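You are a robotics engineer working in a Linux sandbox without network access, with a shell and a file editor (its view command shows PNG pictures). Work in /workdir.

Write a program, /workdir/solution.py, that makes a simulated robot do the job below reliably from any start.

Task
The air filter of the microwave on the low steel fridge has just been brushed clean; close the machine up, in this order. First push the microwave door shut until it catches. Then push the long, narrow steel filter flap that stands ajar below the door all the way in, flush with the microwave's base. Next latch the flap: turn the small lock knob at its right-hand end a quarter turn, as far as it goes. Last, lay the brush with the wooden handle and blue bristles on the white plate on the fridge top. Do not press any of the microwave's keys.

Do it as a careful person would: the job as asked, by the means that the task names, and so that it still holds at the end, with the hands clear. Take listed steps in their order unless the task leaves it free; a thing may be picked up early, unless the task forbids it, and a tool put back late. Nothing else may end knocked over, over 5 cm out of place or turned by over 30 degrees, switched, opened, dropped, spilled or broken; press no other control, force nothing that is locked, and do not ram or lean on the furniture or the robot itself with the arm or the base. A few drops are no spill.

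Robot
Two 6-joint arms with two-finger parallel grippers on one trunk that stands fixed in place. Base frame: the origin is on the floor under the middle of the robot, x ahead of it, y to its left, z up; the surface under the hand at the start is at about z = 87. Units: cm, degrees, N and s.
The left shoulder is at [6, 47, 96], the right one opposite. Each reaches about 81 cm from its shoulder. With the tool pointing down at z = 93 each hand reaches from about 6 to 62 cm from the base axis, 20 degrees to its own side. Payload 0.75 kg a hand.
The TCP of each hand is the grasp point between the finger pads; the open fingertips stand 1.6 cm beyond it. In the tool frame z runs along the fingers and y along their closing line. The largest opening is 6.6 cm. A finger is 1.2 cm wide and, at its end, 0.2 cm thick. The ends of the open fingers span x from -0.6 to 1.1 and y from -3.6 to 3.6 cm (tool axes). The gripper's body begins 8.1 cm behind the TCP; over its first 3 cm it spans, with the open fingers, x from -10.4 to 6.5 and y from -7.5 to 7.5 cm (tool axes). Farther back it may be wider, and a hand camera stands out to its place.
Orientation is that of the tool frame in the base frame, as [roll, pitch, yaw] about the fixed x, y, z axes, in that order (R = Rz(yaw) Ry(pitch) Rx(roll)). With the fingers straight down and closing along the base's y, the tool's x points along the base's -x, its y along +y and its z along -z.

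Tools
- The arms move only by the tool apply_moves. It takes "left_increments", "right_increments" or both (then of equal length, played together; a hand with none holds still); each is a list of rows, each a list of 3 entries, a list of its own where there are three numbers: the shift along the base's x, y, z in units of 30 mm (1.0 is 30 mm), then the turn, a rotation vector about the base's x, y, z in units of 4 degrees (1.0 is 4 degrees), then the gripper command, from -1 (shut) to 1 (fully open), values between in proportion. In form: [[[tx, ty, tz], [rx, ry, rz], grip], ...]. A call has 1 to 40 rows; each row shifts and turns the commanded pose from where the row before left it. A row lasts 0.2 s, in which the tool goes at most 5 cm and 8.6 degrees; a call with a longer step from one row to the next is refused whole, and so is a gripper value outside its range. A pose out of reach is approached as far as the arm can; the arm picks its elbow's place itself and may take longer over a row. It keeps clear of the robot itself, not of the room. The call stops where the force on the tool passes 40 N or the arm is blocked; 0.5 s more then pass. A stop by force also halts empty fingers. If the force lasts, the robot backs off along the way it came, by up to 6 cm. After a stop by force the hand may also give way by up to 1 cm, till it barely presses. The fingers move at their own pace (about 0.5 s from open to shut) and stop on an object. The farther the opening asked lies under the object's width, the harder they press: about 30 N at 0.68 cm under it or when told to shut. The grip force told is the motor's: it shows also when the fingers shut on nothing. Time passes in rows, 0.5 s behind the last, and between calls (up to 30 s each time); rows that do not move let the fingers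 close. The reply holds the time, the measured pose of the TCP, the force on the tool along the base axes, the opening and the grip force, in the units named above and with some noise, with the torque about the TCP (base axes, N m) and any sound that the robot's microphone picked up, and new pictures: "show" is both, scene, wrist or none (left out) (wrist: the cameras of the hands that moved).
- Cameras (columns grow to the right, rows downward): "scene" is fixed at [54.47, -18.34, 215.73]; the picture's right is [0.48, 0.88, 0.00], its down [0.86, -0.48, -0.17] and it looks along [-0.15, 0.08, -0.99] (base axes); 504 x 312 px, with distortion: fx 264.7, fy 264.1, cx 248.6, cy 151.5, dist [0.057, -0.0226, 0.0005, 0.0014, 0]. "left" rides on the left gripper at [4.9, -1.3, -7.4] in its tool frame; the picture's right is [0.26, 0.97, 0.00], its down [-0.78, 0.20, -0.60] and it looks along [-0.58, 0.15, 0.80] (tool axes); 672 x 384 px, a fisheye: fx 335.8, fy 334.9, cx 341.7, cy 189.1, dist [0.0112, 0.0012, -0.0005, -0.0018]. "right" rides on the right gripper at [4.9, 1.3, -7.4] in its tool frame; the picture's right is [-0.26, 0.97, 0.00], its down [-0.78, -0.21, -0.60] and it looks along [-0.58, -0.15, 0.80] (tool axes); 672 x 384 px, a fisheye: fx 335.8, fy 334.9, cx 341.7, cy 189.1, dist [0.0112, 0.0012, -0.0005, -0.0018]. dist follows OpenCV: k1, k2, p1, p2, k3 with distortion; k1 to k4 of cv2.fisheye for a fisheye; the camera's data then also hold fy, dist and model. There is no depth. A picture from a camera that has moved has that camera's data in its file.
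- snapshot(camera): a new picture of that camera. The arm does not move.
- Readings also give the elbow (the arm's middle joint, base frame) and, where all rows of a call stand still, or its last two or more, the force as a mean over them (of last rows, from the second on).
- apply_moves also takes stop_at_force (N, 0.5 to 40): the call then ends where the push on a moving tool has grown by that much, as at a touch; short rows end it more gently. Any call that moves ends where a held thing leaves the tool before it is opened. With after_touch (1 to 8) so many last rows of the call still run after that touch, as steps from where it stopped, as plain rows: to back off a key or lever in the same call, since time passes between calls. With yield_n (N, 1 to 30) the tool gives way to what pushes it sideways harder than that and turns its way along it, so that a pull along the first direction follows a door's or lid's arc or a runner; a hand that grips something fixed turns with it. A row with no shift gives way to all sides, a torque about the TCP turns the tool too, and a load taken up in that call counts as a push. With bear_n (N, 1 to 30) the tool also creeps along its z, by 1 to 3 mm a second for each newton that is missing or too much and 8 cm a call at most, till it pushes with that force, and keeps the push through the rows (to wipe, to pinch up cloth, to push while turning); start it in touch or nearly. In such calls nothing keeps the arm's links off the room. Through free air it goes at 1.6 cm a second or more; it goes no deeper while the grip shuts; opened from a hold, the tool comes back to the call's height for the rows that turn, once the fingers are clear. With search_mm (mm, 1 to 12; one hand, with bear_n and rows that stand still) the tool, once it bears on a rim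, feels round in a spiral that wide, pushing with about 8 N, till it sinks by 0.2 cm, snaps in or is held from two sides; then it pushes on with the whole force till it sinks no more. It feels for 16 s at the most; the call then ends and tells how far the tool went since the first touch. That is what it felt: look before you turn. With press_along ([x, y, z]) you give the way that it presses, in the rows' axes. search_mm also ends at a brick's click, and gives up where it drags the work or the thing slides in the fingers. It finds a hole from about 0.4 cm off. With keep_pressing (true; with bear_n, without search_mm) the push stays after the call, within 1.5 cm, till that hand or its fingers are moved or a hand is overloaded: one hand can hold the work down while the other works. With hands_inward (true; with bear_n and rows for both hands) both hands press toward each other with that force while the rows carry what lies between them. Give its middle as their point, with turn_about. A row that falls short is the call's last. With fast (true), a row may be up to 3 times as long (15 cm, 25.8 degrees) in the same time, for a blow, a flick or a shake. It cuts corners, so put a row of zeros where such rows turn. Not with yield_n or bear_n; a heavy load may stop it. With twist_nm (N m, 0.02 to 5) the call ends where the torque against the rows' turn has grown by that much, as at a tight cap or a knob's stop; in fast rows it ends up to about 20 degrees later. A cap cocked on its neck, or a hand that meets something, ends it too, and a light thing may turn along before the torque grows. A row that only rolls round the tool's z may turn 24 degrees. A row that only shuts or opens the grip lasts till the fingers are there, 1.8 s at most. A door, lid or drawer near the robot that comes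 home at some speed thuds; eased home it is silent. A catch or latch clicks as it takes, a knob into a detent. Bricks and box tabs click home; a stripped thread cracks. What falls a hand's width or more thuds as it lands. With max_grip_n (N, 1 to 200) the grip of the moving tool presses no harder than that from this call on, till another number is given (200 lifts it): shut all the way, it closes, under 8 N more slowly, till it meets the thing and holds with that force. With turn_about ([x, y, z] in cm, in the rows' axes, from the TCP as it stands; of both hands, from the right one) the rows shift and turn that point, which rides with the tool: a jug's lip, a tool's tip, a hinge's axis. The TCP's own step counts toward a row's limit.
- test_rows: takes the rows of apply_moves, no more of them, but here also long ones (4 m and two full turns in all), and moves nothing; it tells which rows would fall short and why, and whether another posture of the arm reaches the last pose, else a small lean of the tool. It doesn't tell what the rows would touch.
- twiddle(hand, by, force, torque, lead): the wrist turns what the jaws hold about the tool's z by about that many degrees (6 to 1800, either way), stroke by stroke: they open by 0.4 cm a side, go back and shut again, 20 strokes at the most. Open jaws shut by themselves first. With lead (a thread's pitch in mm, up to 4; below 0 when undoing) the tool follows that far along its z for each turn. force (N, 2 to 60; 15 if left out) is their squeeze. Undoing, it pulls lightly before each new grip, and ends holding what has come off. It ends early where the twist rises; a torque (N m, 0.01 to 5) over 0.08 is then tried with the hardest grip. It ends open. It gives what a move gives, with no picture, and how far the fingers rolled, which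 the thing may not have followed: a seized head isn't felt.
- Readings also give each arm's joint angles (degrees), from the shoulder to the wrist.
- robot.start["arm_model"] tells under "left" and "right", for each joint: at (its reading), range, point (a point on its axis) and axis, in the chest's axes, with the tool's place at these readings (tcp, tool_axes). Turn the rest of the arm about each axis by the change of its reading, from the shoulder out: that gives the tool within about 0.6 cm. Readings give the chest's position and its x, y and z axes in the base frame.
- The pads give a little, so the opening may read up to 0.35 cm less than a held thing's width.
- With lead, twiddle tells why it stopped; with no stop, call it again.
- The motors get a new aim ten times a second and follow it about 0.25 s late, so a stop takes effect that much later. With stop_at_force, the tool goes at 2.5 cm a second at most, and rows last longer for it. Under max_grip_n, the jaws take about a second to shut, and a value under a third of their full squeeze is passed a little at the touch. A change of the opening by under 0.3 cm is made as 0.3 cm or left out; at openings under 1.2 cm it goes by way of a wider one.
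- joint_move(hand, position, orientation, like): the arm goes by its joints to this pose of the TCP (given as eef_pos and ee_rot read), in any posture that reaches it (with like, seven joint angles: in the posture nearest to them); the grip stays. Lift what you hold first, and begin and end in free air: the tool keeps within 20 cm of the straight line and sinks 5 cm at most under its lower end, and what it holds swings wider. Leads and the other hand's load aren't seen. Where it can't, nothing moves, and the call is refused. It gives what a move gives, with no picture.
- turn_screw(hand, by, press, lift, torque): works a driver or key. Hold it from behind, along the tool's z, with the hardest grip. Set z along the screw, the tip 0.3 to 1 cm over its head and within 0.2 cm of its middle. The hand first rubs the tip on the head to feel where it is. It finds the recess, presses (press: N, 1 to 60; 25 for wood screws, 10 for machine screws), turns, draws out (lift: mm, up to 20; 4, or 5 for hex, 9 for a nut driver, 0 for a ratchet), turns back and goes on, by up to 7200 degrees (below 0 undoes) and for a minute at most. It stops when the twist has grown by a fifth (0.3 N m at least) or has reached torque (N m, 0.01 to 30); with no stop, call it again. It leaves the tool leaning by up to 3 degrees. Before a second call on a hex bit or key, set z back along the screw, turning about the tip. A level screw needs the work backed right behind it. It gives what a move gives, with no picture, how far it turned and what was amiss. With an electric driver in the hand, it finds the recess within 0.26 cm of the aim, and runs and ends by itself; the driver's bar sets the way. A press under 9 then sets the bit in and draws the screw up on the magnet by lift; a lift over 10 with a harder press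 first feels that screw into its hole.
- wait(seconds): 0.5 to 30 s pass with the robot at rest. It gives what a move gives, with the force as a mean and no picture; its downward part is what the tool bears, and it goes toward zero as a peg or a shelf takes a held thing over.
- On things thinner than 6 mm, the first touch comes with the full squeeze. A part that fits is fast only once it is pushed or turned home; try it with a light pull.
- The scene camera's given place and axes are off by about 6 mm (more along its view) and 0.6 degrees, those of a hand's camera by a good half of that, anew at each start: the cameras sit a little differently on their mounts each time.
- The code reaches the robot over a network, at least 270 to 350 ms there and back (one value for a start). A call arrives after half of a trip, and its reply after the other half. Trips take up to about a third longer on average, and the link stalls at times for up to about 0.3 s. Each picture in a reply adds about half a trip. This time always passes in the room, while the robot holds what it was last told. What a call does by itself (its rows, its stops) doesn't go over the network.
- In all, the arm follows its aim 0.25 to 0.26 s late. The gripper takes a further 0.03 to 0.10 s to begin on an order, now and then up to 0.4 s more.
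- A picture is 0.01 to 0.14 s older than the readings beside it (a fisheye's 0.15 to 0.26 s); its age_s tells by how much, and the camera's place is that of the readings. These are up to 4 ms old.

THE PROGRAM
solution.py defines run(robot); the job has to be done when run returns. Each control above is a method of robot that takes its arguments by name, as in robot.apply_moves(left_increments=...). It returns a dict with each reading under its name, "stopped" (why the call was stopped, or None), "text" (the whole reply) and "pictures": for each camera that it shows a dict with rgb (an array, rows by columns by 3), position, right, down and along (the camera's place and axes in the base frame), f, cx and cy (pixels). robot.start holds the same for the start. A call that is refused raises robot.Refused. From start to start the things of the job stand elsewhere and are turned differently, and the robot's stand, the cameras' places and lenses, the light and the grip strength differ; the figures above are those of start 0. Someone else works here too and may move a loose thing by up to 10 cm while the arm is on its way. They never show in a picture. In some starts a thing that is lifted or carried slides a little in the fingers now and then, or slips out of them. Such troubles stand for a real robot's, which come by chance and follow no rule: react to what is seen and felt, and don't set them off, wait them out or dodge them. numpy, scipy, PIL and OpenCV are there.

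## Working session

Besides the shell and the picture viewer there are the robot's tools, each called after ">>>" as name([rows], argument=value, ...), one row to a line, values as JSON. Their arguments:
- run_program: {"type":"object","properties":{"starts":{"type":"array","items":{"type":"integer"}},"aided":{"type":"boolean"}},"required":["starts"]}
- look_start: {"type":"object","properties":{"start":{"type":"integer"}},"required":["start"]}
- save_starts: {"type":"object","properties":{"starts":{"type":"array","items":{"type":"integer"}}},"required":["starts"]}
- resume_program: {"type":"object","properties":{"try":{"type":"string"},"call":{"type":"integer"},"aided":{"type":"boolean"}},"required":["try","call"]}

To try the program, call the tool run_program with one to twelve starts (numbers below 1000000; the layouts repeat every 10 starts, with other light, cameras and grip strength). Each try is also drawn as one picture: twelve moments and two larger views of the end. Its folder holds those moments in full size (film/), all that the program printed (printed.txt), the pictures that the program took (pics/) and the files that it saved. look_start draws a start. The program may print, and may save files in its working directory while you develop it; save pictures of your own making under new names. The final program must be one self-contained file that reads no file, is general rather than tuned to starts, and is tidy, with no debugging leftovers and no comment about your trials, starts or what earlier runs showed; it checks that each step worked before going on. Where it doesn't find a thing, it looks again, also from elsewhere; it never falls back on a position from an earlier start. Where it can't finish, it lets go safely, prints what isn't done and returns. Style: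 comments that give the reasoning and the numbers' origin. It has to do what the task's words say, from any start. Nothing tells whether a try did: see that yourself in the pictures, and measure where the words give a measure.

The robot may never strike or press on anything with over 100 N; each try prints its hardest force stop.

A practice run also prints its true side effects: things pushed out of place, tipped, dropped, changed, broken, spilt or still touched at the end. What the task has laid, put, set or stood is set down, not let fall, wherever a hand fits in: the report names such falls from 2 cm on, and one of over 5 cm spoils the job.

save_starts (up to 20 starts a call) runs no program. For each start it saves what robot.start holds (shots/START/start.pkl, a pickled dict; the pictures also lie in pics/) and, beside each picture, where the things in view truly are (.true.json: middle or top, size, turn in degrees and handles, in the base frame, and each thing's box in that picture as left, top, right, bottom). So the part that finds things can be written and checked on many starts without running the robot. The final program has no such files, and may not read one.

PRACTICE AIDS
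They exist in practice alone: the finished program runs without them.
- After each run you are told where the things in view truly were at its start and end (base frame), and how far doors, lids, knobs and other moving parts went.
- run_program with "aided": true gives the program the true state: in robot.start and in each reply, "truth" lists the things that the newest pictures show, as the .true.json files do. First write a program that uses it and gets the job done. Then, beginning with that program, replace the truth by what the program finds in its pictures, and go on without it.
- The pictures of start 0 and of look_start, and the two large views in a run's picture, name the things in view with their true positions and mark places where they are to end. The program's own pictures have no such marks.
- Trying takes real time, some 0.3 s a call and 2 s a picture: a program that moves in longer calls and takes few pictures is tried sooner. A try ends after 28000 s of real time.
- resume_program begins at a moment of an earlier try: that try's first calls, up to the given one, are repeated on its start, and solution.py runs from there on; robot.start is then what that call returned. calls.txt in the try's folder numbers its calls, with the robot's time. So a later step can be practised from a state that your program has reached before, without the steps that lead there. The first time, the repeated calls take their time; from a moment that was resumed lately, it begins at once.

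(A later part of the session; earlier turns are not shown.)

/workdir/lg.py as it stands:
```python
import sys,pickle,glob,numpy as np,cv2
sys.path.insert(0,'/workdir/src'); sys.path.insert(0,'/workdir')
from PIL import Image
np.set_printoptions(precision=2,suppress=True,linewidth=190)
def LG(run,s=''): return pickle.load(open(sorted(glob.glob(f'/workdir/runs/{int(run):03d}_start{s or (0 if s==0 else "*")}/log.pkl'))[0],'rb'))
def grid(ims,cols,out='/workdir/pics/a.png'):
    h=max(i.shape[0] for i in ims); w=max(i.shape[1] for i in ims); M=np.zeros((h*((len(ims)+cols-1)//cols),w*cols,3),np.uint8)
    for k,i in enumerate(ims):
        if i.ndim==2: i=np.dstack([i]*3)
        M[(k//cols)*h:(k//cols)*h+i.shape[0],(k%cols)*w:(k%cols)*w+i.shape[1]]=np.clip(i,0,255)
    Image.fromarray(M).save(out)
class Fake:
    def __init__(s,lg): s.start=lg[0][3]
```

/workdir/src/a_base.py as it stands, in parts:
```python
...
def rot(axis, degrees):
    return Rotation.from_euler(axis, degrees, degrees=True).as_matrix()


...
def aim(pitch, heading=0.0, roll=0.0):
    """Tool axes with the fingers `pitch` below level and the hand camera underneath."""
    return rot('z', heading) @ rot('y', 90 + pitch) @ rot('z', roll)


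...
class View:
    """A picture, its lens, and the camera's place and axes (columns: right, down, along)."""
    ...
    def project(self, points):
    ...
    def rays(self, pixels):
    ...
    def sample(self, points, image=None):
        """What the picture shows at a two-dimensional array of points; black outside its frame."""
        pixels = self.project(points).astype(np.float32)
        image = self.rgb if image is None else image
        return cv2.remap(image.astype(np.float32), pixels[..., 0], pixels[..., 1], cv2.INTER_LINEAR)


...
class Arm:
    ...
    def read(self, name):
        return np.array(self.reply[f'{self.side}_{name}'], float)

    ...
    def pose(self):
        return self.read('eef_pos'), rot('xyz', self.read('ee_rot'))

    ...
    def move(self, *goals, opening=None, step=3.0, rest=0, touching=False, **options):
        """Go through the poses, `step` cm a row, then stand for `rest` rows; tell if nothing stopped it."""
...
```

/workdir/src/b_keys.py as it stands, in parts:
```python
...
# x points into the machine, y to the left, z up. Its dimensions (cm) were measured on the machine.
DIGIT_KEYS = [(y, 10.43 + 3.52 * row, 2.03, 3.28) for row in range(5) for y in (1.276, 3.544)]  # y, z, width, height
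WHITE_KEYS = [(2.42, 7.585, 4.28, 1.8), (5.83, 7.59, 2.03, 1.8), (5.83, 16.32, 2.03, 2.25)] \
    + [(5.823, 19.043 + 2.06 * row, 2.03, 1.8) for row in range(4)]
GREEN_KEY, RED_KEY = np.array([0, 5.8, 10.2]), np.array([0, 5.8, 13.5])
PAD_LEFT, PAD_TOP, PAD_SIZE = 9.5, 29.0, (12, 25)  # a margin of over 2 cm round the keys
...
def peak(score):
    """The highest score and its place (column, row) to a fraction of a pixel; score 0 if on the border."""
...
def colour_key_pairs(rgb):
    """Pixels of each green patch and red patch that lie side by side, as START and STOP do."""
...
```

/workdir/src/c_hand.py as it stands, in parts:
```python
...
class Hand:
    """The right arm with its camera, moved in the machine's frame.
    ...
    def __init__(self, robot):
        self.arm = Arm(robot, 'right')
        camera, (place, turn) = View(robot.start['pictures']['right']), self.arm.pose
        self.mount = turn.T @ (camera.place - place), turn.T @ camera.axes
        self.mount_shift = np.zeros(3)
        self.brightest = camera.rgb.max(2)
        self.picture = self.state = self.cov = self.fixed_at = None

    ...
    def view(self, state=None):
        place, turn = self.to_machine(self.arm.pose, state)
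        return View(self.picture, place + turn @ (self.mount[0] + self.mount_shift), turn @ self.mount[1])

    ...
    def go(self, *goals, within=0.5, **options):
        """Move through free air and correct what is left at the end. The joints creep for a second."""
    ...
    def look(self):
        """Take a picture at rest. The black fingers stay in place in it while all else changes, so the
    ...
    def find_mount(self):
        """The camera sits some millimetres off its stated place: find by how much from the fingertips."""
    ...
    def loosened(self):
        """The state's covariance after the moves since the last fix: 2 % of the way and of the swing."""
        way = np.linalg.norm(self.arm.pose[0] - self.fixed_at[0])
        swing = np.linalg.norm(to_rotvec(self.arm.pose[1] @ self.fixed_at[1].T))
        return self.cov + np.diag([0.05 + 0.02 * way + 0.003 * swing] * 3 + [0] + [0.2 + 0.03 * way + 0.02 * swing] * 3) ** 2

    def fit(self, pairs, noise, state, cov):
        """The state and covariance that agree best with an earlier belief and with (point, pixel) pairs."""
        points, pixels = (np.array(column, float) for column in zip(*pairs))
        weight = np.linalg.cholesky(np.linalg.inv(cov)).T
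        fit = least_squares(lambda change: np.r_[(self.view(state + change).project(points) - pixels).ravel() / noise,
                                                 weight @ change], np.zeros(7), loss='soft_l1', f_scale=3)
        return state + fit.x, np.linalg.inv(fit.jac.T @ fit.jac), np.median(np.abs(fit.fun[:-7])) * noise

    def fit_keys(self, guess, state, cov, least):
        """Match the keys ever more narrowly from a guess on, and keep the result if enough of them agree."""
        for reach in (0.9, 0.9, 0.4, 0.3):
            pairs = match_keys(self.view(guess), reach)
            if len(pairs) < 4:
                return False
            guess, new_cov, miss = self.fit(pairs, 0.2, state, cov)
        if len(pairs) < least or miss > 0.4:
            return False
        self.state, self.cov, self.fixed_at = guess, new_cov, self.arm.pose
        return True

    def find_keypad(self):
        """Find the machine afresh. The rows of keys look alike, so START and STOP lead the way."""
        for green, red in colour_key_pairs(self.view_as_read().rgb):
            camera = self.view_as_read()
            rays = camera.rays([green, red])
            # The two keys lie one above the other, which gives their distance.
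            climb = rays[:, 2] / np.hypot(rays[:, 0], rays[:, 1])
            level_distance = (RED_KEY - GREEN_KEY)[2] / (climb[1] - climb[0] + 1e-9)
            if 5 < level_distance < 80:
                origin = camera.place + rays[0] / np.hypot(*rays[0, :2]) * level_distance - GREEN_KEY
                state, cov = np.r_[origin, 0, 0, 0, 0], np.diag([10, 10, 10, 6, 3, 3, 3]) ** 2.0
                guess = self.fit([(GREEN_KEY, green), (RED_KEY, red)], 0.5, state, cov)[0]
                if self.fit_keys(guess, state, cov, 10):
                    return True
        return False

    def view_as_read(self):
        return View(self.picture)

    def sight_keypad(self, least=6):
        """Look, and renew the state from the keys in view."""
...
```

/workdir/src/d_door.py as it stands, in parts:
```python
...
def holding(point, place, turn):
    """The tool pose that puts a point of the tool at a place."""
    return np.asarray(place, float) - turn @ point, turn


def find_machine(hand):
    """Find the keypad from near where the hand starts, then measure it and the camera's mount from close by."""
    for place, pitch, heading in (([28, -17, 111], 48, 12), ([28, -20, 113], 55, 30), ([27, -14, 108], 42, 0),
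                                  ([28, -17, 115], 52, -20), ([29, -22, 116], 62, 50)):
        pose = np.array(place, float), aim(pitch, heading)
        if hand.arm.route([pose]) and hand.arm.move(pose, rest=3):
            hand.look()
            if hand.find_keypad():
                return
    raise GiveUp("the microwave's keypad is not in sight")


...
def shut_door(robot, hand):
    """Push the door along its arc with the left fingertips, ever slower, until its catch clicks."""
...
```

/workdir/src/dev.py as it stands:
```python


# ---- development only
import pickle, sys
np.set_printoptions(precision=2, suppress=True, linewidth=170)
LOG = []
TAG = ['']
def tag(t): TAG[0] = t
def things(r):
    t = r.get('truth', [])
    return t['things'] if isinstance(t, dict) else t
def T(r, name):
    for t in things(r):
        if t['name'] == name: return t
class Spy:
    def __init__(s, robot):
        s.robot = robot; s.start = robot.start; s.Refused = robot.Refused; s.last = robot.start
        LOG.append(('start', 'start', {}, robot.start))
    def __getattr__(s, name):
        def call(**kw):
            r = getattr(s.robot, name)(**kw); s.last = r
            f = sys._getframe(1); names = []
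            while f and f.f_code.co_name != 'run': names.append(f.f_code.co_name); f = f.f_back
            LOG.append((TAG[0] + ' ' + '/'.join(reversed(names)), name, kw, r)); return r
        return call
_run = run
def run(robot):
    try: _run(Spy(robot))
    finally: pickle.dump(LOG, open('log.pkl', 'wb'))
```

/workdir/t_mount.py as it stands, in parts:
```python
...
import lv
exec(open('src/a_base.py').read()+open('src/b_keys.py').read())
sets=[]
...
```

>>> run_program(starts=[9,5], aided=true)

```text
start 9: the program ran to its end; ended at 87 s after 53 calls; force stops 0; side effects: none; picture: runs/008_start9/film.png
truly, at the start (base frame, cm): microwave door middle [37.5, 20.7, 107.2], turned to 20.0 degrees (shut 0.0, open 105.0); air filter flap middle [39.8, 15.0, 88.6], turned to 15.0 degrees (shut 0.0, open 60.0); filter lock knob middle [32.8, -9.1, 88.7], turned to 90.0 degrees (shut 0.0, open 90.0); pastry brush middle [33.5, -17.8, 87.6], turned -66.0 degrees; side plate middle [61.2, -33.9, 88.0], turned -74.0 degrees; defrost key middle [44.0, -5.2, 113.8], slid to -0.0 (shut 0.0, open 0.2); half power key middle [44.0, -5.2, 111.8], slid to -0.0 (shut 0.0, open 0.2); medium power key middle [44.0, -5.2, 109.7], slid to -0.0 (shut 0.0, open 0.2); chicken drumette middle [55.2, 23.4, 96.4], turned 33.0 degrees
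truly, at the end (base frame, cm): microwave door middle [44.9, 19.4, 107.2], turned to 0.0 degrees (shut 0.0, open 105.0); air filter flap middle [46.5, 14.2, 88.6], turned to 0.2 degrees (shut 0.0, open 60.0); filter lock knob middle [45.9, -10.9, 88.7], turned to 90.0 degrees (shut 0.0, open 90.0); pastry brush middle [34.3, -17.6, 87.6], turned -62.0 degrees; side plate middle [61.2, -33.9, 88.0], turned -74.0 degrees; ten more seconds key middle [44.0, -8.6, 96.2], slid to -0.0 (shut 0.0, open 0.2); double portion key middle [44.0, -5.2, 96.2], slid to -0.0 (shut 0.0, open 0.2); number zero key middle [44.0, -9.7, 99.0], slid to -0.0 (shut 0.0, open 0.2); number nine key middle [44.0, -7.4, 99.0], slid to -0.0 (shut 0.0, open 0.2); start key middle [44.0, -5.2, 98.8], slid to -0.0 (shut 0.0, open 0.2); number eight key middle [44.0, -9.7, 102.5], slid to -0.0 (shut 0.0, open 0.2); number seven key middle [44.0, -7.4, 102.5], slid to -0.0 (shut 0.0, open 0.2); stop key middle [44.0, -5.2, 102.1], slid to -0.0 (shut 0.0, open 0.2); time key middle [44.0, -5.2, 104.9], slid to -0.0 (shut 0.0, open 0.2); wing dish middle [59.2, 18.4, 95.7], turned -90.0 degrees; chicken drumette middle [59.3, 18.6, 96.6], turned 115.0 degrees
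truly, parts that move: microwave door turns from 0 (shut) to 105 (open) degrees: 20 at the start, -0 to 20 on the way, 0 at the end; air filter flap turns from 0 (shut) to 60 (open) degrees: 15 at the start, 0.2 to 15 on the way, 0.2 at the end; filter lock knob turns from 0 (shut) to 90 (open) degrees: 90 at the start, 90 to 90 on the way, 90 at the end; defrost key slides from 0 (shut) to 2 (open) mm: -0 at the start, -0 to -0 on the way, -0 at the end; half power key slides from 0 (shut) to 2 (open) mm: -0 at the start, -0 to -0 on the way, -0 at the end; medium power key slides from 0 (shut) to 2 (open) mm: -0 at the start, -0 to -0 on the way, -0 at the end; number four key slides from 0 (shut) to 2 (open) mm: -0 at the start, -0 to -0 on the way, -0 at the end; number two key slides from 0 (shut) to 2 (open) mm: -0 at the start, -0 to -0 on the way, -0 at the end
.03 1.7  0.06 0.16 1.72] tcp [-2.65  0.03  2.29] F [-6.0, -9.5, 3.8] [('door', 0.0), ('flap', 5.4), ('knob', 90.0)]
2 state [43.44 -9.59 89.08  1.82  1.61  1.81 -0.72] sd [0.08 0.41 0.03 1.7  0.06 0.16 1.72] tcp [-0.17 -0.13  2.27] F [-7.5, -10.3, 3.7] [('door', 0.0), ('flap', 2.4), ('knob', 90.0)]
out 0.4 state [43.44 -9.59 89.08  1.82  1.61  1.81 -0.72] sd [0.08 0.41 0.03 1.7  0.06 0.16 1.72] tcp [ 1.06 -0.31  2.25] F [-4.8, -7.6, 3.9] [('door', 0.0), ('flap', 0.9), ('knob', 90.0)]
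   tip [1.89 2.71 0.32]
out 0 state [43.44 -9.59 89.08  1.82  1.61  1.81 -0.72] sd [0.08 0.41 0.03 1.7  0.06 0.16 1.72] tcp [ 1.33 -0.35  2.05] F [-8.8, -10.2, 2.5] [('door', 0.0), ('flap', 0.6), ('knob', 90.0)]
   tip [2.14 2.67 0.12]
out -0.3 state [43.44 -9.59 89.08  1.82  1.61  1.81 -0.72] sd [0.08 0.41 0.03 1.7  0.06 0.16 1.72] tcp [ 1.52 -0.31  1.91] F [-10.0, -10.3, 2.4] [('door', 0.0), ('flap', 0.4), ('knob', 90.0)]
   tip [ 2.32  2.69 -0.05]
out -0.6 state [43.44 -9.59 89.08  1.82  1.61  1.81 -0.72] sd [0.08 0.41 0.03 1.7  0.06 0.16 1.72] tcp [ 1.71 -0.2   1.73] F [-12.0, -11.0, 1.1] [('door', 0.0), ('flap', 0.2), ('knob', 90.0)]
   tip [ 2.5   2.8  -0.24]
True True [ 0.38 -0.03 -0.04]
check state [ 43.61 -10.14  89.02   0.61   2.25   1.99  -1.8 ] sd [0.09 0.16 0.06 1.4  0.16 0.64 1.66] tcp [-5.34  2.53  4.6 ] F [1.8, 0.2, -7.6] [('door', 0.0), ('flap', 0.2), ('knob', 90.0)]
True True [ 0.38 -0.03 -0.04]
check state [ 43.56 -10.12  89.02   0.14   2.1    1.79  -2.57] sd [0.1  0.17 0.04 1.29 0.11 0.42 1.36] tcp [-6.93  0.66  4.25] F [5.7, 13.7, -6.7] [('door', 0.0), ('flap', 0.2), ('knob', 90.0)]
True True [ 0.38 -0.03 -0.04]
check state [ 43.54 -10.28  88.72  -0.     2.18   2.45  -3.02] sd [0.08 0.13 0.03 1.2  0.13 0.28 1.23] tcp [-6.   -2.76  5.47] F [7.0, 12.8, -5.1] [('door', 0.0), ('flap', 0.2), ('knob', 90.0)]
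knob -4 state [ 43.54 -10.28  88.72  -0.     2.18   2.45  -3.02] sd [0.08 0.13 0.03 1.2  0.13 0.28 1.23] tcp [-5.47 -0.01  2.09] F [-2.5, -10.9, 3.2] [('door', 0.0), ('flap', 0.2), ('knob', 90.0)]
   tip [-4.    0.01  1.43]
knob -1 state [ 43.54 -10.28  88.72  -0.     2.18   2.45  -3.02] sd [0.08 0.13 0.03 1.2  0.13 0.28 1.23] tcp [-2.44  0.02  1.05] F [4.6, 12.4, 8.5] [('door', 0.0), ('flap', 0.2), ('knob', 90.0)]
   tip [-0.97  0.05  0.39]
knob 0.5 state [ 43.54 -10.28  88.72  -0.     2.18   2.45  -3.02] sd [0.08 0.13 0.03 1.2  0.13 0.28 1.23] tcp [-1.01  0.12  0.84] F [-3.0, 7.4, 7.9] [('door', 0.0), ('flap', 0.2), ('knob', 90.0)]
   tip [0.46 0.16 0.18]

start 5: the program ran to its end; ended at 78 s after 50 calls; force stops 0; side effects: none; picture: runs/008_start5/film.png
truly, at the start (base frame, cm): microwave door middle [47.5, 20.7, 107.2], turned to 20.0 degrees (shut 0.0, open 105.0); air filter flap middle [49.8, 15.0, 88.6], turned to 15.0 degrees (shut 0.0, open 60.0); filter lock knob middle [42.8, -9.1, 88.7], turned to 90.0 degrees (shut 0.0, open 90.0); pastry brush middle [53.6, -33.1, 87.6], turned 117.0 degrees; side plate middle [76.4, -34.0, 88.0], turned 179.0 degrees; number two key middle [54.0, -9.7, 113.1], slid to -0.0 (shut 0.0, open 0.2); number four key middle [54.0, -9.7, 109.6], slid to -0.0 (shut 0.0, open 0.2); number one key middle [54.0, -7.4, 113.1], slid to -0.0 (shut 0.0, open 0.2); number three key middle [54.0, -7.4, 109.6], slid to -0.0 (shut 0.0, open 0.2); number six key middle [54.0, -9.7, 106.1], slid to -0.0 (shut 0.0, open 0.2); number five key middle [54.0, -7.4, 106.1], slid to -0.0 (shut 0.0, open 0.2); number eight key middle [54.0, -9.7, 102.5], slid to -0.0 (shut 0.0, open 0.2); number seven key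 middle [54.0, -7.4, 102.5], slid to -0.0 (shut 0.0, open 0.2); number zero key middle [54.0, -9.7, 99.0], slid to -0.0 (shut 0.0, open 0.2); number nine key middle [54.0, -7.4, 99.0], slid to -0.0 (shut 0.0, open 0.2); ten more seconds key middle [54.0, -8.6, 96.2], slid to -0.0 (shut 0.0, open 0.2)
truly, at the end (base frame, cm): microwave door middle [54.9, 19.4, 107.2], turned to 0.0 degrees (shut 0.0, open 105.0); air filter flap middle [56.5, 14.2, 88.6], turned to 0.2 degrees (shut 0.0, open 60.0); filter lock knob middle [55.9, -10.9, 88.7], turned to 90.0 degrees (shut 0.0, open 90.0); pastry brush middle [53.6, -33.1, 87.6], turned 117.0 degrees; side plate middle [76.4, -34.0, 88.0], turned 179.0 degrees; ten more seconds key middle [54.0, -8.6, 96.2], slid to -0.0 (shut 0.0, open 0.2); double portion key middle [54.0, -5.2, 96.2], slid to -0.0 (shut 0.0, open 0.2); number zero key middle [54.0, -9.7, 99.0], slid to -0.0 (shut 0.0, open 0.2); number nine key middle [54.0, -7.4, 99.0], slid to -0.0 (shut 0.0, open 0.2); start key middle [54.0, -5.2, 98.8], slid to -0.0 (shut 0.0, open 0.2); number eight key middle [54.0, -9.7, 102.5], slid to -0.0 (shut 0.0, open 0.2); number seven key middle [54.0, -7.4, 102.5], slid to -0.0 (shut 0.0, open 0.2); stop key middle [54.0, -5.2, 102.1], slid to -0.0 (shut 0.0, open 0.2); time key middle [54.0, -5.2, 104.9], slid to -0.0 (shut 0.0, open 0.2); number six key middle [54.0, -9.7, 106.1], slid to -0.0 (shut 0.0, open 0.2); number five key middle [54.0, -7.4, 106.1], slid to -0.0 (shut 0.0, open 0.2)
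truly, parts that move: microwave door turns from 0 (shut) to 105 (open) degrees: 20 at the start, 0 to 20 on the way, 0 at the end; air filter flap turns from 0 (shut) to 60 (open) degrees: 15 at the start, 0.2 to 15 on the way, 0.2 at the end; filter lock knob turns from 0 (shut) to 90 (open) degrees: 90 at the start, 90 to 90 on the way, 90 at the end; number two key slides from 0 (shut) to 2 (open) mm: -0 at the start, -0 to -0 on the way, -0 at the end; number four key slides from 0 (shut) to 2 (open) mm: -0 at the start, -0 to -0 on the way, -0 at the end; number one key slides from 0 (shut) to 2 (open) mm: -0 at the start, -0 to -0 on the way, -0 at the end; number three key slides from 0 (shut) to 2 (open) mm: -0 at the start, -0 to -0 on the way, -0 at the end; number six key slides from 0 (shut) to 2 (open) mm: -0 at the start, -0 to -0 on the way, -0 at the end
 0.33 0.03 1.39 0.05 0.16 1.41] tcp [-2.45 -0.03  2.38] F [-9.7, -11.0, 4.5] [('door', 0.0), ('flap', 5.2), ('knob', 90.0)]
2 state [53.12 -9.62 88.83  1.3   2.48  0.99 -2.14] sd [0.07 0.33 0.03 1.39 0.05 0.16 1.41] tcp [-0.18 -0.29  2.3 ] F [-11.3, -11.8, 4.4] [('door', 0.0), ('flap', 2.5), ('knob', 90.0)]
out 0.4 state [53.12 -9.62 88.83  1.3   2.48  0.99 -2.14] sd [0.07 0.33 0.03 1.39 0.05 0.16 1.41] tcp [ 1.16 -0.18  2.15] F [-10.2, -11.9, 3.9] [('door', 0.0), ('flap', 0.9), ('knob', 90.0)]
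   tip [1.99 2.82 0.2 ]
out 0 state [53.12 -9.62 88.83  1.3   2.48  0.99 -2.14] sd [0.07 0.33 0.03 1.39 0.05 0.16 1.41] tcp [1.45 0.02 2.1 ] F [-13.6, -12.7, 2.6] [('door', 0.0), ('flap', 0.6), ('knob', 90.0)]
   tip [2.27 3.01 0.13]
out -0.3 state [53.12 -9.62 88.83  1.3   2.48  0.99 -2.14] sd [0.07 0.33 0.03 1.39 0.05 0.16 1.41] tcp [1.49 0.04 2.1 ] F [-4.5, -1.1, -3.7] [('door', 0.0), ('flap', 0.6), ('knob', 90.0)]
   tip [2.29 3.03 0.12]
out -0.6 state [53.12 -9.62 88.83  1.3   2.48  0.99 -2.14] sd [0.07 0.33 0.03 1.39 0.05 0.16 1.41] tcp [1.8  0.3  1.81] F [-16.7, -13.4, 2.0] [('door', 0.0), ('flap', 0.2), ('knob', 90.0)]
   tip [ 2.6   3.29 -0.17]
True True [-0.27 -0.15  0.41]
check state [ 53.28 -10.02  88.88   0.63   2.65   1.49  -2.63] sd [0.08 0.14 0.06 1.21 0.16 0.63 1.45] tcp [-5.29  2.28  4.69] F [-0.3, -3.0, -7.2] [('door', 0.0), ('flap', 0.2), ('knob', 90.0)]
True True [-0.26 -0.16  0.37]
check state [53.21 -9.99 88.87  0.31  2.63  1.34 -3.13] sd [0.09 0.15 0.04 1.15 0.12 0.42 1.26] tcp [-6.81  1.04  4.21] F [9.9, 16.4, -5.4] [('door', 0.0), ('flap', 0.2), ('knob', 90.0)]
True True [-0.27 -0.16  0.37]
check state [ 53.18 -10.18  88.67   0.17   2.51   2.17  -3.92] sd [0.08 0.13 0.03 1.09 0.13 0.27 1.13] tcp [-6.14 -2.86  5.35] F [10.3, 12.2, -6.1] [('door', 0.0), ('flap', 0.2), ('knob', 90.0)]
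knob -4 state [ 53.18 -10.18  88.67   0.17   2.51   2.17  -3.92] sd [0.08 0.13 0.03 1.09 0.13 0.27 1.13] tcp [-5.48 -0.02  2.05] F [8.6, 10.7, -7.2] [('door', 0.0), ('flap', 0.2), ('knob', 90.0)]
   tip [-4.02  0.01  1.39]
knob -1 state [ 53.18 -10.18  88.67   0.17   2.51   2.17  -3.92] sd [0.08 0.13 0.03 1.09 0.13 0.27 1.13] tcp [-2.45 -0.03  1.01] F [-9.4, -13.1, 3.5] [('door', 0.0), ('flap', 0.2), ('knob', 90.0)]
   tip [-0.99 -0.    0.35]
knob 0.5 state [ 53.18 -10.18  88.67   0.17   2.51   2.17  -3.92] sd [0.08 0.13 0.03 1.09 0.13 0.27 1.13] tcp [-1.01  0.03  0.63] F [9.3, 15.4, -4.2] [('door', 0.0), ('flap', 0.2), ('knob', 90.0)]
   tip [ 0.45  0.07 -0.03]
```

```bash
cd /workdir && cat > v.py <<'E'
# python3 v.py RUN START cols scale crop|- [indices]  : pictures of a run
from lg import *
run,s,cols,sc,crop=sys.argv[1:6]; lg=LG(run,int(s)); idx=[int(i) for i in sys.argv[6:]] or [i for i,e in enumerate(lg) if 'right' in e[3].get('pictures',{})]
ims=[]
for i in idx:
    p=lg[i][3]['pictures']; im=(p.get('right') or list(p.values())[0])['rgb']
    if crop!='-': c=list(map(int,crop.split(','))); im=im[c[1]:c[3],c[0]:c[2]]
    im=cv2.resize(im,None,fx=float(sc),fy=float(sc),interpolation=cv2.INTER_CUBIC); cv2.putText(im,f"{i} {lg[i][3].get('dev',{}).get('tag','')}",(3,16),0,.55,(255,0,0),2); ims.append(im)
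print(idx); grid(ims,int(cols))
E
python3 v.py 8 9 4 0.6 -; head -12 runs/008_start9/printed.txt
```

```text
[0, 2, 4, 7, 16, 18, 20, 22, 24, 26, 28, 30, 32, 35, 37, 39, 42, 47, 53]
found state [ 44.14 -10.46  88.84   0.93   2.44   2.59  -0.25] sd [0.45 0.75 0.05 2.68 0.11 0.15 2.67] tcp [-16.11  -9.25  24.45] F [0.6, 4.5, -3.6] [('door', 20.0), ('flap', 15.0), ('knob', 90.0)]
True True [ 0.36 -0.02 -0.04]
close state [ 43.64 -10.02  89.05   2.18   2.15   2.49   0.11] sd [0.12 0.36 0.03 1.94 0.07 0.12 1.98] tcp [-10.39  -2.95  15.06] F [-0.9, -0.4, -7.0] [('door', 20.0), ('flap', 15.0), ('knob', 90.0)]
True True [ 0.36 -0.03 -0.04]
pre state [43.45 -9.57 89.12  1.85  1.54  1.88 -0.68] sd [0.08 0.44 0.03 1.75 0.06 0.18 1.76] tcp [-14.2    1.86   4.37] F [1.8, 1.4, 4.3] [('door', 0.0), ('flap', 15.0), ('knob', 90.0)]
True
low state [43.44 -9.59 89.08  1.82  1.61  1.81 -0.72] sd [0.08 0.41 0.03 1.7  0.06 0.16 1.72] tcp [-13.42   2.13   2.84] F [-2.9, -11.7, 4.4] [('door', 0.0), ('flap', 15.0), ('knob', 90.0)]
False
8 state [43.44 -9.59 89.08  1.82  1.61  1.81 -0.72] sd [0.08 0.41 0.03 1.7  0.06 0.16 1.72] tcp [-5.2   0.03  2.92] F [-5.7, -9.6, 2.4] [('door', 0.0), ('flap', 8.3), ('knob', 90.0)]
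False
5 state [43.44 -9.59 89.08  1.82  1.61  1.81 -0.72] sd [0.08 0.41 0.03 1.7  0.06 0.16 1.72] tcp [-2.65  0.03  2.29] F [-6.0, -9.5, 3.8] [('door', 0.0), ('flap', 5.4), ('knob', 90.0)]
2 state [43.44 -9.59 89.08  1.82  1.61  1.81 -0.72] sd [0.08 0.41 0.03 1.7  0.06 0.16 1.72] tcp [-0.17 -0.13  2.27] F [-7.5, -10.3, 3.7] [('door', 0.0), ('flap', 2.4), ('knob', 90.0)]
```

View /workdir/pics/a.png

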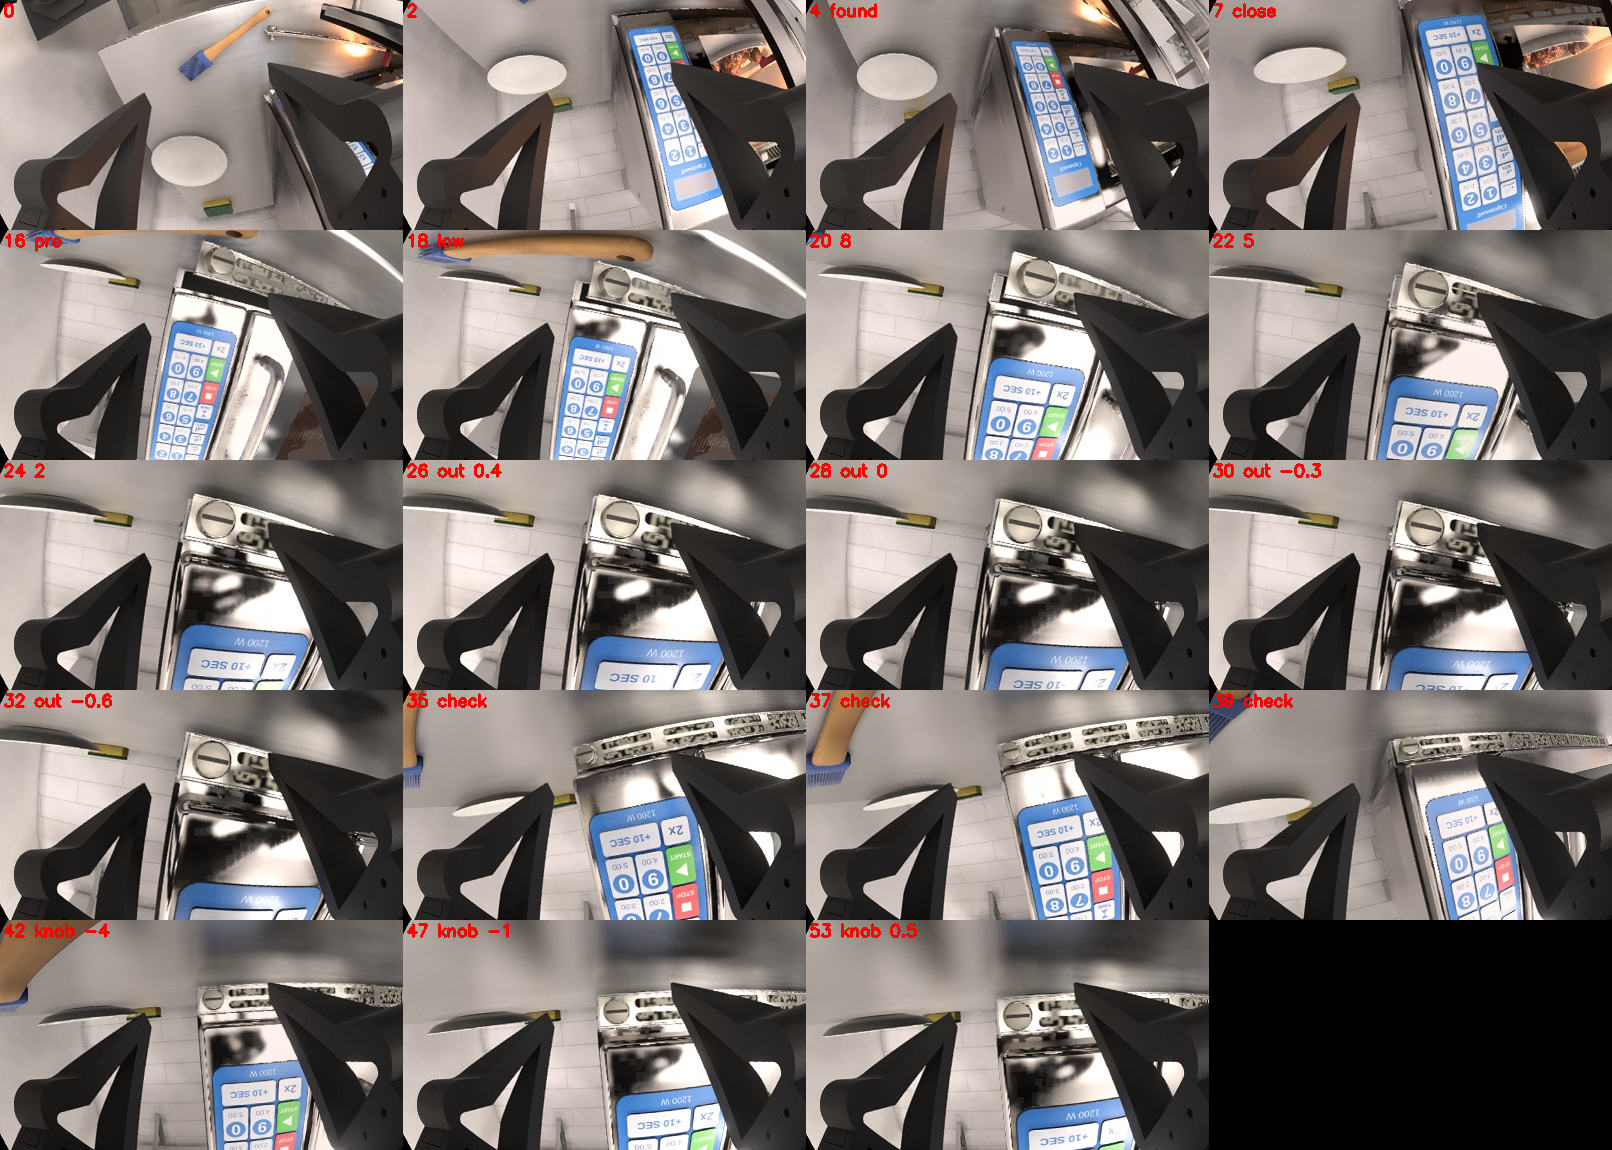

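```bash
cd /workdir && cat >> lg.py <<'E'
def src(*names):
    return ''.join(open(f'/workdir/src/{n}.py').read() for n in names)
def hand_at(G,lg,i):
    "Hand as it was at log entry i (needs a dev mark at or before i)"
    h=G['Hand'](Fake(lg)); h.arm.reply=lg[i][3]; h.picture=lg[i][3]['pictures'].get('right')
    d=[e[3]['dev'] for e in lg[:i+1] if 'dev' in e[3]][-1]; h.state=d['state'].copy(); h.mount_shift=d['shift']; h.cov=d['cov']; h.fixed_at=h.arm.pose; return h
def truth(r,name):
    for t in r.get('truth',[]):
        if t['name']==name: return t
E
cat > t_k.py <<'E'
from lg import *
exec(src('a_base','b_keys','c_hand','d_door'))
ims=[]
for s in(9,5):
    lg=LG(8,s)
    for i,e in enumerate(lg):
        t=e[3].get('dev',{}).get('tag','')
        if t.startswith(('check','knob','out -0.6','low','8')):
            h=hand_at(globals(),lg,i); c=h.cov+np.diag([.3,.3,.3,0,1,1,1])**2; ok=h.fit_keys(h.state,h.state,c,4)
            a=truth(e[3],'air filter flap')['now']; R=rot('z',-a); K=np.array([2.6,51.3,0])+R@[-1.35,-51.3,0]
            v,u=np.mgrid[-130:70,-100:80]/40; P=K+np.stack([0*u,-u,-v],-1)@R.T
            im=cv2.resize(h.view().sample(P),None,fx=1.25,fy=1.25); cv2.putText(im,f'{s} {i} {t} {ok}',(2,12),0,.45,(255,0,0)); cv2.circle(im,(125,162),int(.85*50),(255,0,0),1); ims.append(im)
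grid(ims,6)
E
python3 t_k.py
```

```text
(no output)
```

View /workdir/pics/a.png

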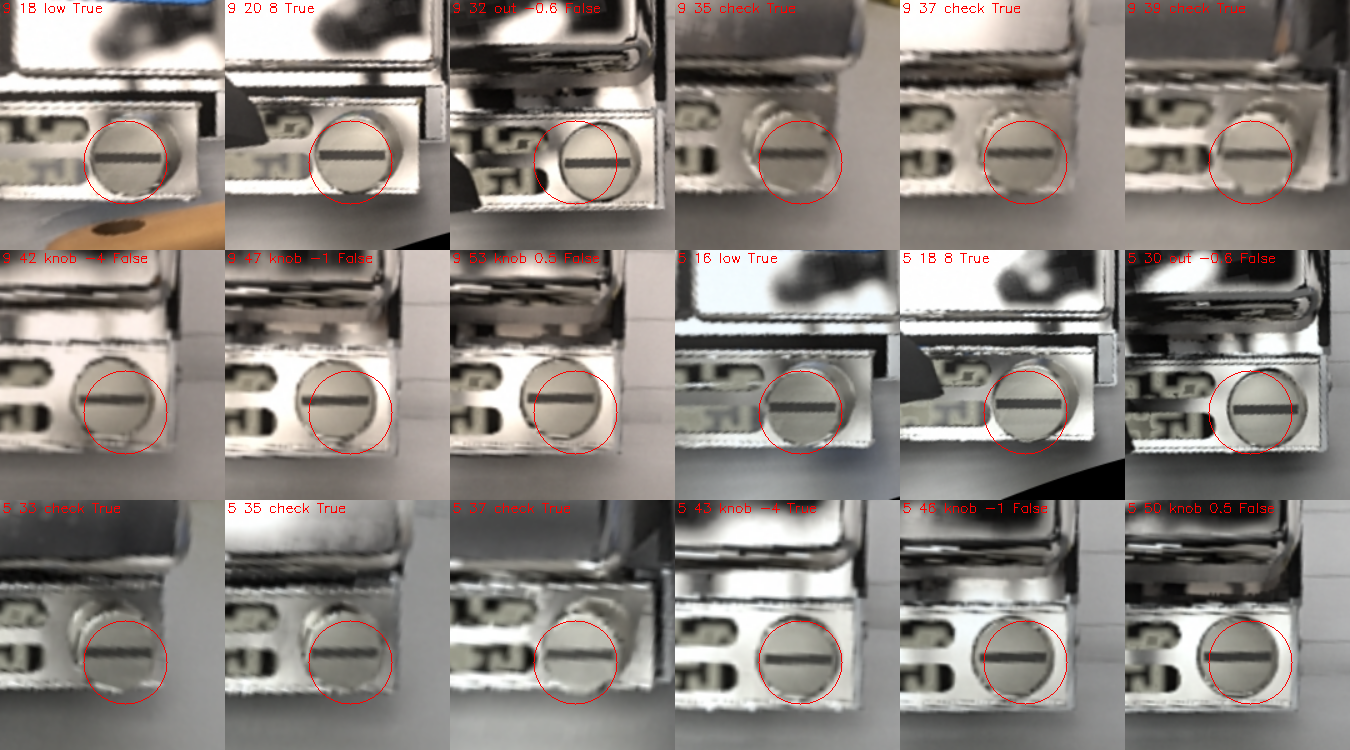

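```bash
cd /workdir && cat > src/e_knobeye.py <<'E'


# ---------------------------------------------------------------- seeing the knob

FLAP_HINGE = np.array([2.6, 51.3, 0])
KNOB = np.array([1.45, 0, 0])  # the middle of the knob's face while the flap is shut
KNOB_RADIUS, SLOT_LENGTH, SLOT_WIDTH = 0.8, 1.36, 0.2


def with_flap(point, angle):
    """Where a point of the shut flap is when the flap stands open by `angle`."""
    return FLAP_HINGE + rot('z', -angle) @ (np.asarray(point, float) - FLAP_HINGE)


def slot_drawing(across, up, turned, length=SLOT_LENGTH):
    """1 in the dark slot on the knob's face, 0 beside it. `turned`: clockwise from level, as seen."""
    c, s = np.cos(np.radians(turned)), np.sin(np.radians(turned))
    inside = lambda depth: 0.5 + 0.5 * np.tanh(depth / 0.035)
    return inside(length / 2 - abs(c * across - s * up)) * inside(SLOT_WIDTH / 2 - abs(s * across + c * up))


def find_slot(view, flap=0.0, reach=0.8):
    """The pixel of the knob's middle, how far the knob is turned (-45 to 135 degrees), and the slot's
    seeming length; None if no slot is seen within `reach` cm of where the view expects it."""
    scale, rim = 30, 24
    half = int(reach * scale) + rim
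    down, across = np.mgrid[-half:half + 1, -half:half + 1] / scale
    on_face = lambda across, up: with_flap(KNOB, flap) + np.stack([0 * up, -across, up], -1) @ rot('z', -flap).T
    grey = view.sample(on_face(across, -down)).mean(2)
    v, u = np.mgrid[-rim:rim + 1, -rim:rim + 1] / scale
    face = (np.hypot(u, v) < KNOB_RADIUS - 0.04).astype(np.float32)
    found = []
    for turned in range(-45, 135, 6):
        score = cv2.matchTemplate(grey, -slot_drawing(u, -v, turned).astype(np.float32), cv2.TM_CCOEFF_NORMED, mask=face)
        found.append((*peak(np.where(np.abs(score) <= 1, score, 0)), turned))
    score, place, turned = max(found, key=lambda f: f[0])
    if score < 0.5:
        return None
    # Refine on the slot and its near surroundings, allowing for a sheen that varies across the face.
    a0, d0 = (place - half + rim) / scale
    off = (across - a0) * np.sin(np.radians(turned)) - (down - d0) * np.cos(np.radians(turned))
    near = (np.hypot(across - a0, down - d0) < KNOB_RADIUS - 0.02) & (np.abs(off) < 0.35)
    across, down, grey = across[near], down[near], grey[near]

    def misses(x):
        terms = np.c_[slot_drawing(across - x[0], x[1] - down, x[2], x[3]), across ** 0, across, down]
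        return terms @ np.linalg.lstsq(terms, grey, rcond=None)[0] - grey

    x = least_squares(misses, [a0, d0, turned, SLOT_LENGTH], x_scale=[1, 1, 60, 1], loss='soft_l1', f_scale=10).x
    return view.project(on_face(x[0], -x[1])), x[2], x[3], score
E
cat > t_k.py <<'E'
from lg import *
exec(src('a_base','b_keys','c_hand','d_door','e_knobeye'))
for s in(9,5):
    lg=LG(8,s); obs=[]
    for i,e in enumerate(lg):
        t=e[3].get('dev',{}).get('tag','')
        if t and t not in('found','close'):
            h=hand_at(globals(),lg,i); c=h.cov+np.diag([.3,.3,.3,0,1,1,1])**2; ok=h.fit_keys(h.state,h.state,c,4)
            a=truth(e[3],'air filter flap')['now']; v=h.view(); r=find_slot(v,a)
            if r is None: print(s,i,t,'none'); continue
            ray=v.rays(r[0])[0]; K=with_flap(KNOB,a); n=rot('z',-a)[:,0]; p=v.place+ray*((K-v.place)@n)/(ray@n)
            print(s,i,t,ok,rot('z',a)@(p-K),np.array(r[1:]),'cam',v.place)
            if ok: obs.append((v,a,r[0]))
    f=least_squares(lambda x:np.concatenate([v.project(with_flap(x,a))-uv for v,a,uv in obs]),KNOB,loss='soft_l1'); print(f.x,f.fun)
E
python3 t_k.py
```

```text
9 16 pre True [0.   0.02 0.12] [0.24 1.4  0.82] cam [-23.14   0.49   2.96]
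9 18 low True [-0.    0.05  0.07] [0.4  1.41 0.82] cam [-22.39   0.85   1.51]
9 20 8 True [0.   0.05 0.12] [0.21 1.4  0.82] cam [-14.25  -0.97   1.74]
9 22 5 False [-0.   -0.3   0.04] [-0.01  1.39  0.78] cam [-11.62  -1.34   0.99]
9 24 2 False [ 0.   -0.38  0.04] [-0.49  1.46  0.79] cam [-9.15 -1.42  0.96]
9 26 out 0.4 False [ 0.   -0.32  0.01] [-0.57  1.49  0.78] cam [-7.91 -1.64  0.91]
9 28 out 0 False [ 0.   -0.38  0.01] [-0.58  1.42  0.8 ] cam [-7.65 -1.69  0.78]
9 30 out -0.3 False [ 0.   -0.36  0.  ] [-0.45  1.48  0.8 ] cam [-7.46 -1.69  0.64]
9 32 out -0.6 False [ 0.   57.67 -0.88] [ -0.86 117.56   0.79] cam [-7.26 -1.6   0.5 ]
9 35 check True [0.   0.13 0.12] [-0.04  1.38  0.87] cam [-14.4    3.99   5.05]
9 37 check True [0.   0.09 0.15] [-0.16  1.35  0.79] cam [-15.98   1.96   4.1 ]
9 39 check True [ 0.   -0.09  0.1 ] [-0.05  1.51  0.86] cam [-14.76  -5.42   6.2 ]
9 42 knob -4 False [0.   0.28 0.25] [0.1  1.36 0.81] cam [-14.61   0.38   1.43]
9 47 knob -1 False [-0.    0.32  0.25] [-0.2   1.39  0.84] cam [-11.58   0.37   0.35]
9 53 knob 0.5 False [-0.   0.3  0.3] [0.1  1.38 0.85] cam [-10.15   0.4    0.17]
[1.59 0.09 0.08] [ 0.18  0.02 -0.48  0.63 -0.23 -0.51 -0.1   0.01 -0.05 -0.81  2.46  0.31]
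5 14 pre True [0.   0.04 0.12] [0.05 1.39 0.87] cam [-22.44   0.95   3.25]
5 16 low True [-0.    0.03  0.08] [0.37 1.36 0.84] cam [-21.62   0.93   1.73]
5 18 8 True [-0.    0.01  0.14] [0.23 1.37 0.84] cam [-13.77  -0.75   1.78]
5 20 5 False [-0.   -0.23  0.08] [-0.18  1.38  0.8 ] cam [-10.79  -1.16   1.34]
5 22 2 False [ 0.   -0.27  0.08] [-0.24  1.38  0.79] cam [-8.5  -1.54  1.24]
5 24 out 0.4 False [ 0.   -0.34  0.07] [-0.4   1.45  0.8 ] cam [-7.18 -1.34  1.11]
5 26 out 0 False [-0.   -0.23  0.06] [-0.54  1.46  0.8 ] cam [-6.88 -1.18  1.05]
5 28 out -0.3 False [ 0.   -0.26  0.09] [-0.73  1.46  0.78] cam [-6.83 -1.21  1.06]
5 30 out -0.6 False [-0.   -0.1   0.05] [-0.64  1.73  0.79] cam [-6.53 -0.93  0.79]
5 33 check True [-0.    0.1   0.14] [-0.    1.39  0.9 ] cam [-13.68   3.58   5.29]
5 35 check True [-0.    0.11  0.15] [-0.52  1.35  0.81] cam [-15.21   2.19   4.26]
5 37 check True [ 0.   -0.05  0.09] [0.62 1.45 0.9 ] cam [-14.27  -5.29   6.22]
5 43 knob -4 True [0.   0.04 0.05] [0.18 1.41 0.81] cam [-14.03   0.05   1.42]
5 46 knob -1 False [-0.    0.25  0.1 ] [-0.05  1.36  0.84] cam [-10.95   0.29   0.58]
5 50 knob 0.5 False [-0.    0.25  0.12] [-0.22  1.41  0.82] cam [-9.51  0.31  0.19]
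[1.59 0.07 0.08] [-0.82 -0.16 -0.71  0.69  0.62 -0.95 -0.04 -0.26 -0.52 -0.59  1.43  0.64  0.63  0.76]
```

```bash
cd /workdir/src && python3 - <<'E'
s=open('b_keys.py').read()
s=s.replace("10.43 + 3.52","10.35 + 3.52").replace("(1.276, 3.544)","(1.196, 3.464)")
s=s.replace("[(2.42, 7.585, 4.28, 1.8), (5.83, 7.59, 2.03, 1.8), (5.83, 16.32, 2.03, 2.25)]","[(2.34, 7.505, 4.28, 1.8), (5.75, 7.51, 2.03, 1.8), (5.75, 16.24, 2.03, 2.25)]")
s=s.replace("(5.823, 19.043 +","(5.743, 18.963 +").replace("np.array([0, 5.8, 10.2]), np.array([0, 5.8, 13.5])","np.array([0, 5.74, 10.15]), np.array([0, 5.74, 13.42])")
open('b_keys.py','w').write(s)
s=open('e_knobeye.py').read()
s=s.replace("[2.6, 51.3, 0]","[2.6, 51.2, 0]").replace("[1.45, 0, 0]","[1.59, 0, 0]").replace("0.8, 1.36, 0.2","0.8, 1.39, 0.2")
s=s.replace("turned, length=SLOT_LENGTH)","turned)").replace("inside(length / 2","inside(SLOT_LENGTH / 2").replace("x[2], x[3]), across","x[2]), across")
s=s.replace("[a0, d0, turned, SLOT_LENGTH], x_scale=[1, 1, 60, 1]","[a0, d0, turned], x_scale=[1, 1, 60]").replace("x[2], x[3], score","x[2], score")
open('e_knobeye.py','w').write(s)
s=open('c_hand.py').read()
s=s.replace("if len(pairs) < 4:","if len(pairs) < 3:")
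s=s.replace("""        for green, red in colour_key_pairs(self.view_as_read().rgb):
            camera = self.view_as_read()
""","""        camera = View(self.picture)
        for green, red in colour_key_pairs(camera.rgb):
""").replace("""    def view_as_read(self):
        return View(self.picture)

""","")
s+='''
    def sight_knob(self, flap=0.0):
        """Look, renew the state sideways and in height from the knob, and tell how far that is turned."""
        self.look()
        slot = find_slot(self.view(), flap)
        if slot is None:
            return None
        self.state, self.cov, _ = self.fit([(with_flap(KNOB, flap), slot[0])], 1.5, self.state, self.loosened())
        self.fixed_at = self.arm.pose
        return slot[1]
'''
open('c_hand.py','w').write(s)
s=open('d_door.py').read()
s=s.replace("(([28, -17, 111], 48, 12), ([28, -20, 113], 55, 30),","(([28, -20, 113], 55, 30), ([28, -17, 111], 48, 12),")
open('d_door.py','w').write(s)
E
cat > x3.py <<'E'


def st(h,t,*more):
    r=h.arm.reply
    print(len(LOG)-1,t,*more,'F',r['right_force'],r['right_grip_width'],r.get('heard',''),[t['now'] for t in things(r) if 'now' in t and t['name'][-4:] in('flap','knob')])
    LOG[-1][3]['dev']=dict(state=h.state.copy(),shift=h.mount_shift.copy(),tag=t,cov=h.cov.copy())
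def at(h,p): return h.pose[0]+h.pose[1]@p
def run(robot):
    h=Hand(robot); find_machine(h)
    h.go((np.array([-11.,-1,15]),aim(38,12))); h.sight_keypad(); h.find_mount()
    shut_door(robot,h)
    R=aim(24,0,-35); tip=np.array([-.19,3.3,1.6])
    P=lambda a,z,out=0:holding(tip,with_flap([2.6-out,2.3,z],a),R)
    h.go(holding(tip,with_flap([2.6,2.3,7],19),aim(35,0,-28)),P(19,2.5)); st(h,'pre',h.sight_keypad(),h.find_mount(),h.mount_shift)
    h.go(P(18,1.2),within=.25)
    h.move(P(12,1.2),P(8,1.2),step=1.2,rest=3); st(h,'8',h.sight_keypad(3),at(h,tip))
    h.move(P(3,0),step=1.2,rest=3); st(h,'3',h.sight_knob(3),at(h,tip))
    h.go(P(1.5,-.2),within=.15)
    for out in (0,-.3,-.6):
        h.move(P(0,-.2,out),rest=3,touching=True); st(h,'out %g'%out,h.sight_knob(),at(h,tip))
    h.move(P(0,.3,3))
    top=lambda w:np.array([-.19,-w/2,1.6]); R=aim(31,20,-3)
    h.go(holding(top(6.6),[-4,-3,3],R)); st(h,'check',h.sight_keypad(3),h.find_mount(),at(h,top(6.6)),h.arm.joints)
    G=holding(top(5),[2.15,-.5,.35],R)
    h.go((G[0]-[2,.7,0],R),within=.2); st(h,'near',h.sight_knob(),at(h,top(6.6)))
    h.go((G[0]-[.5,0,0],R),within=.15); st(h,'nearer',h.sight_knob(),at(h,top(6.6)))
    h.go(G,within=.12); st(h,'at',h.sight_knob(),at(h,top(6.6)),h.arm.joints)
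    def roll(deg,n,opening):
        z=h.arm.pose[1][:,2]; g=opening/3.3-1; h.arm.opening=opening
        h.arm.reply=robot.apply_moves(right_increments=[[[0,0,0],(z*deg/n/4).tolist(),g]]*n)
    for k in range(5):
        roll(0,2,5); h.look(); st(h,'press',at(h,top(5)))
        roll(14,4,5); h.look(); st(h,'stroke',find_slot(h.view()),at(h,top(5)))
        roll(0,2,6.6); roll(-14,2,6.6); st(h,'back',h.sight_knob(),at(h,top(6.6)))
E
cat a_base.py b_keys.py e_knobeye.py c_hand.py d_door.py x3.py dev.py > ../solution.py
```

```text
(no output)
```

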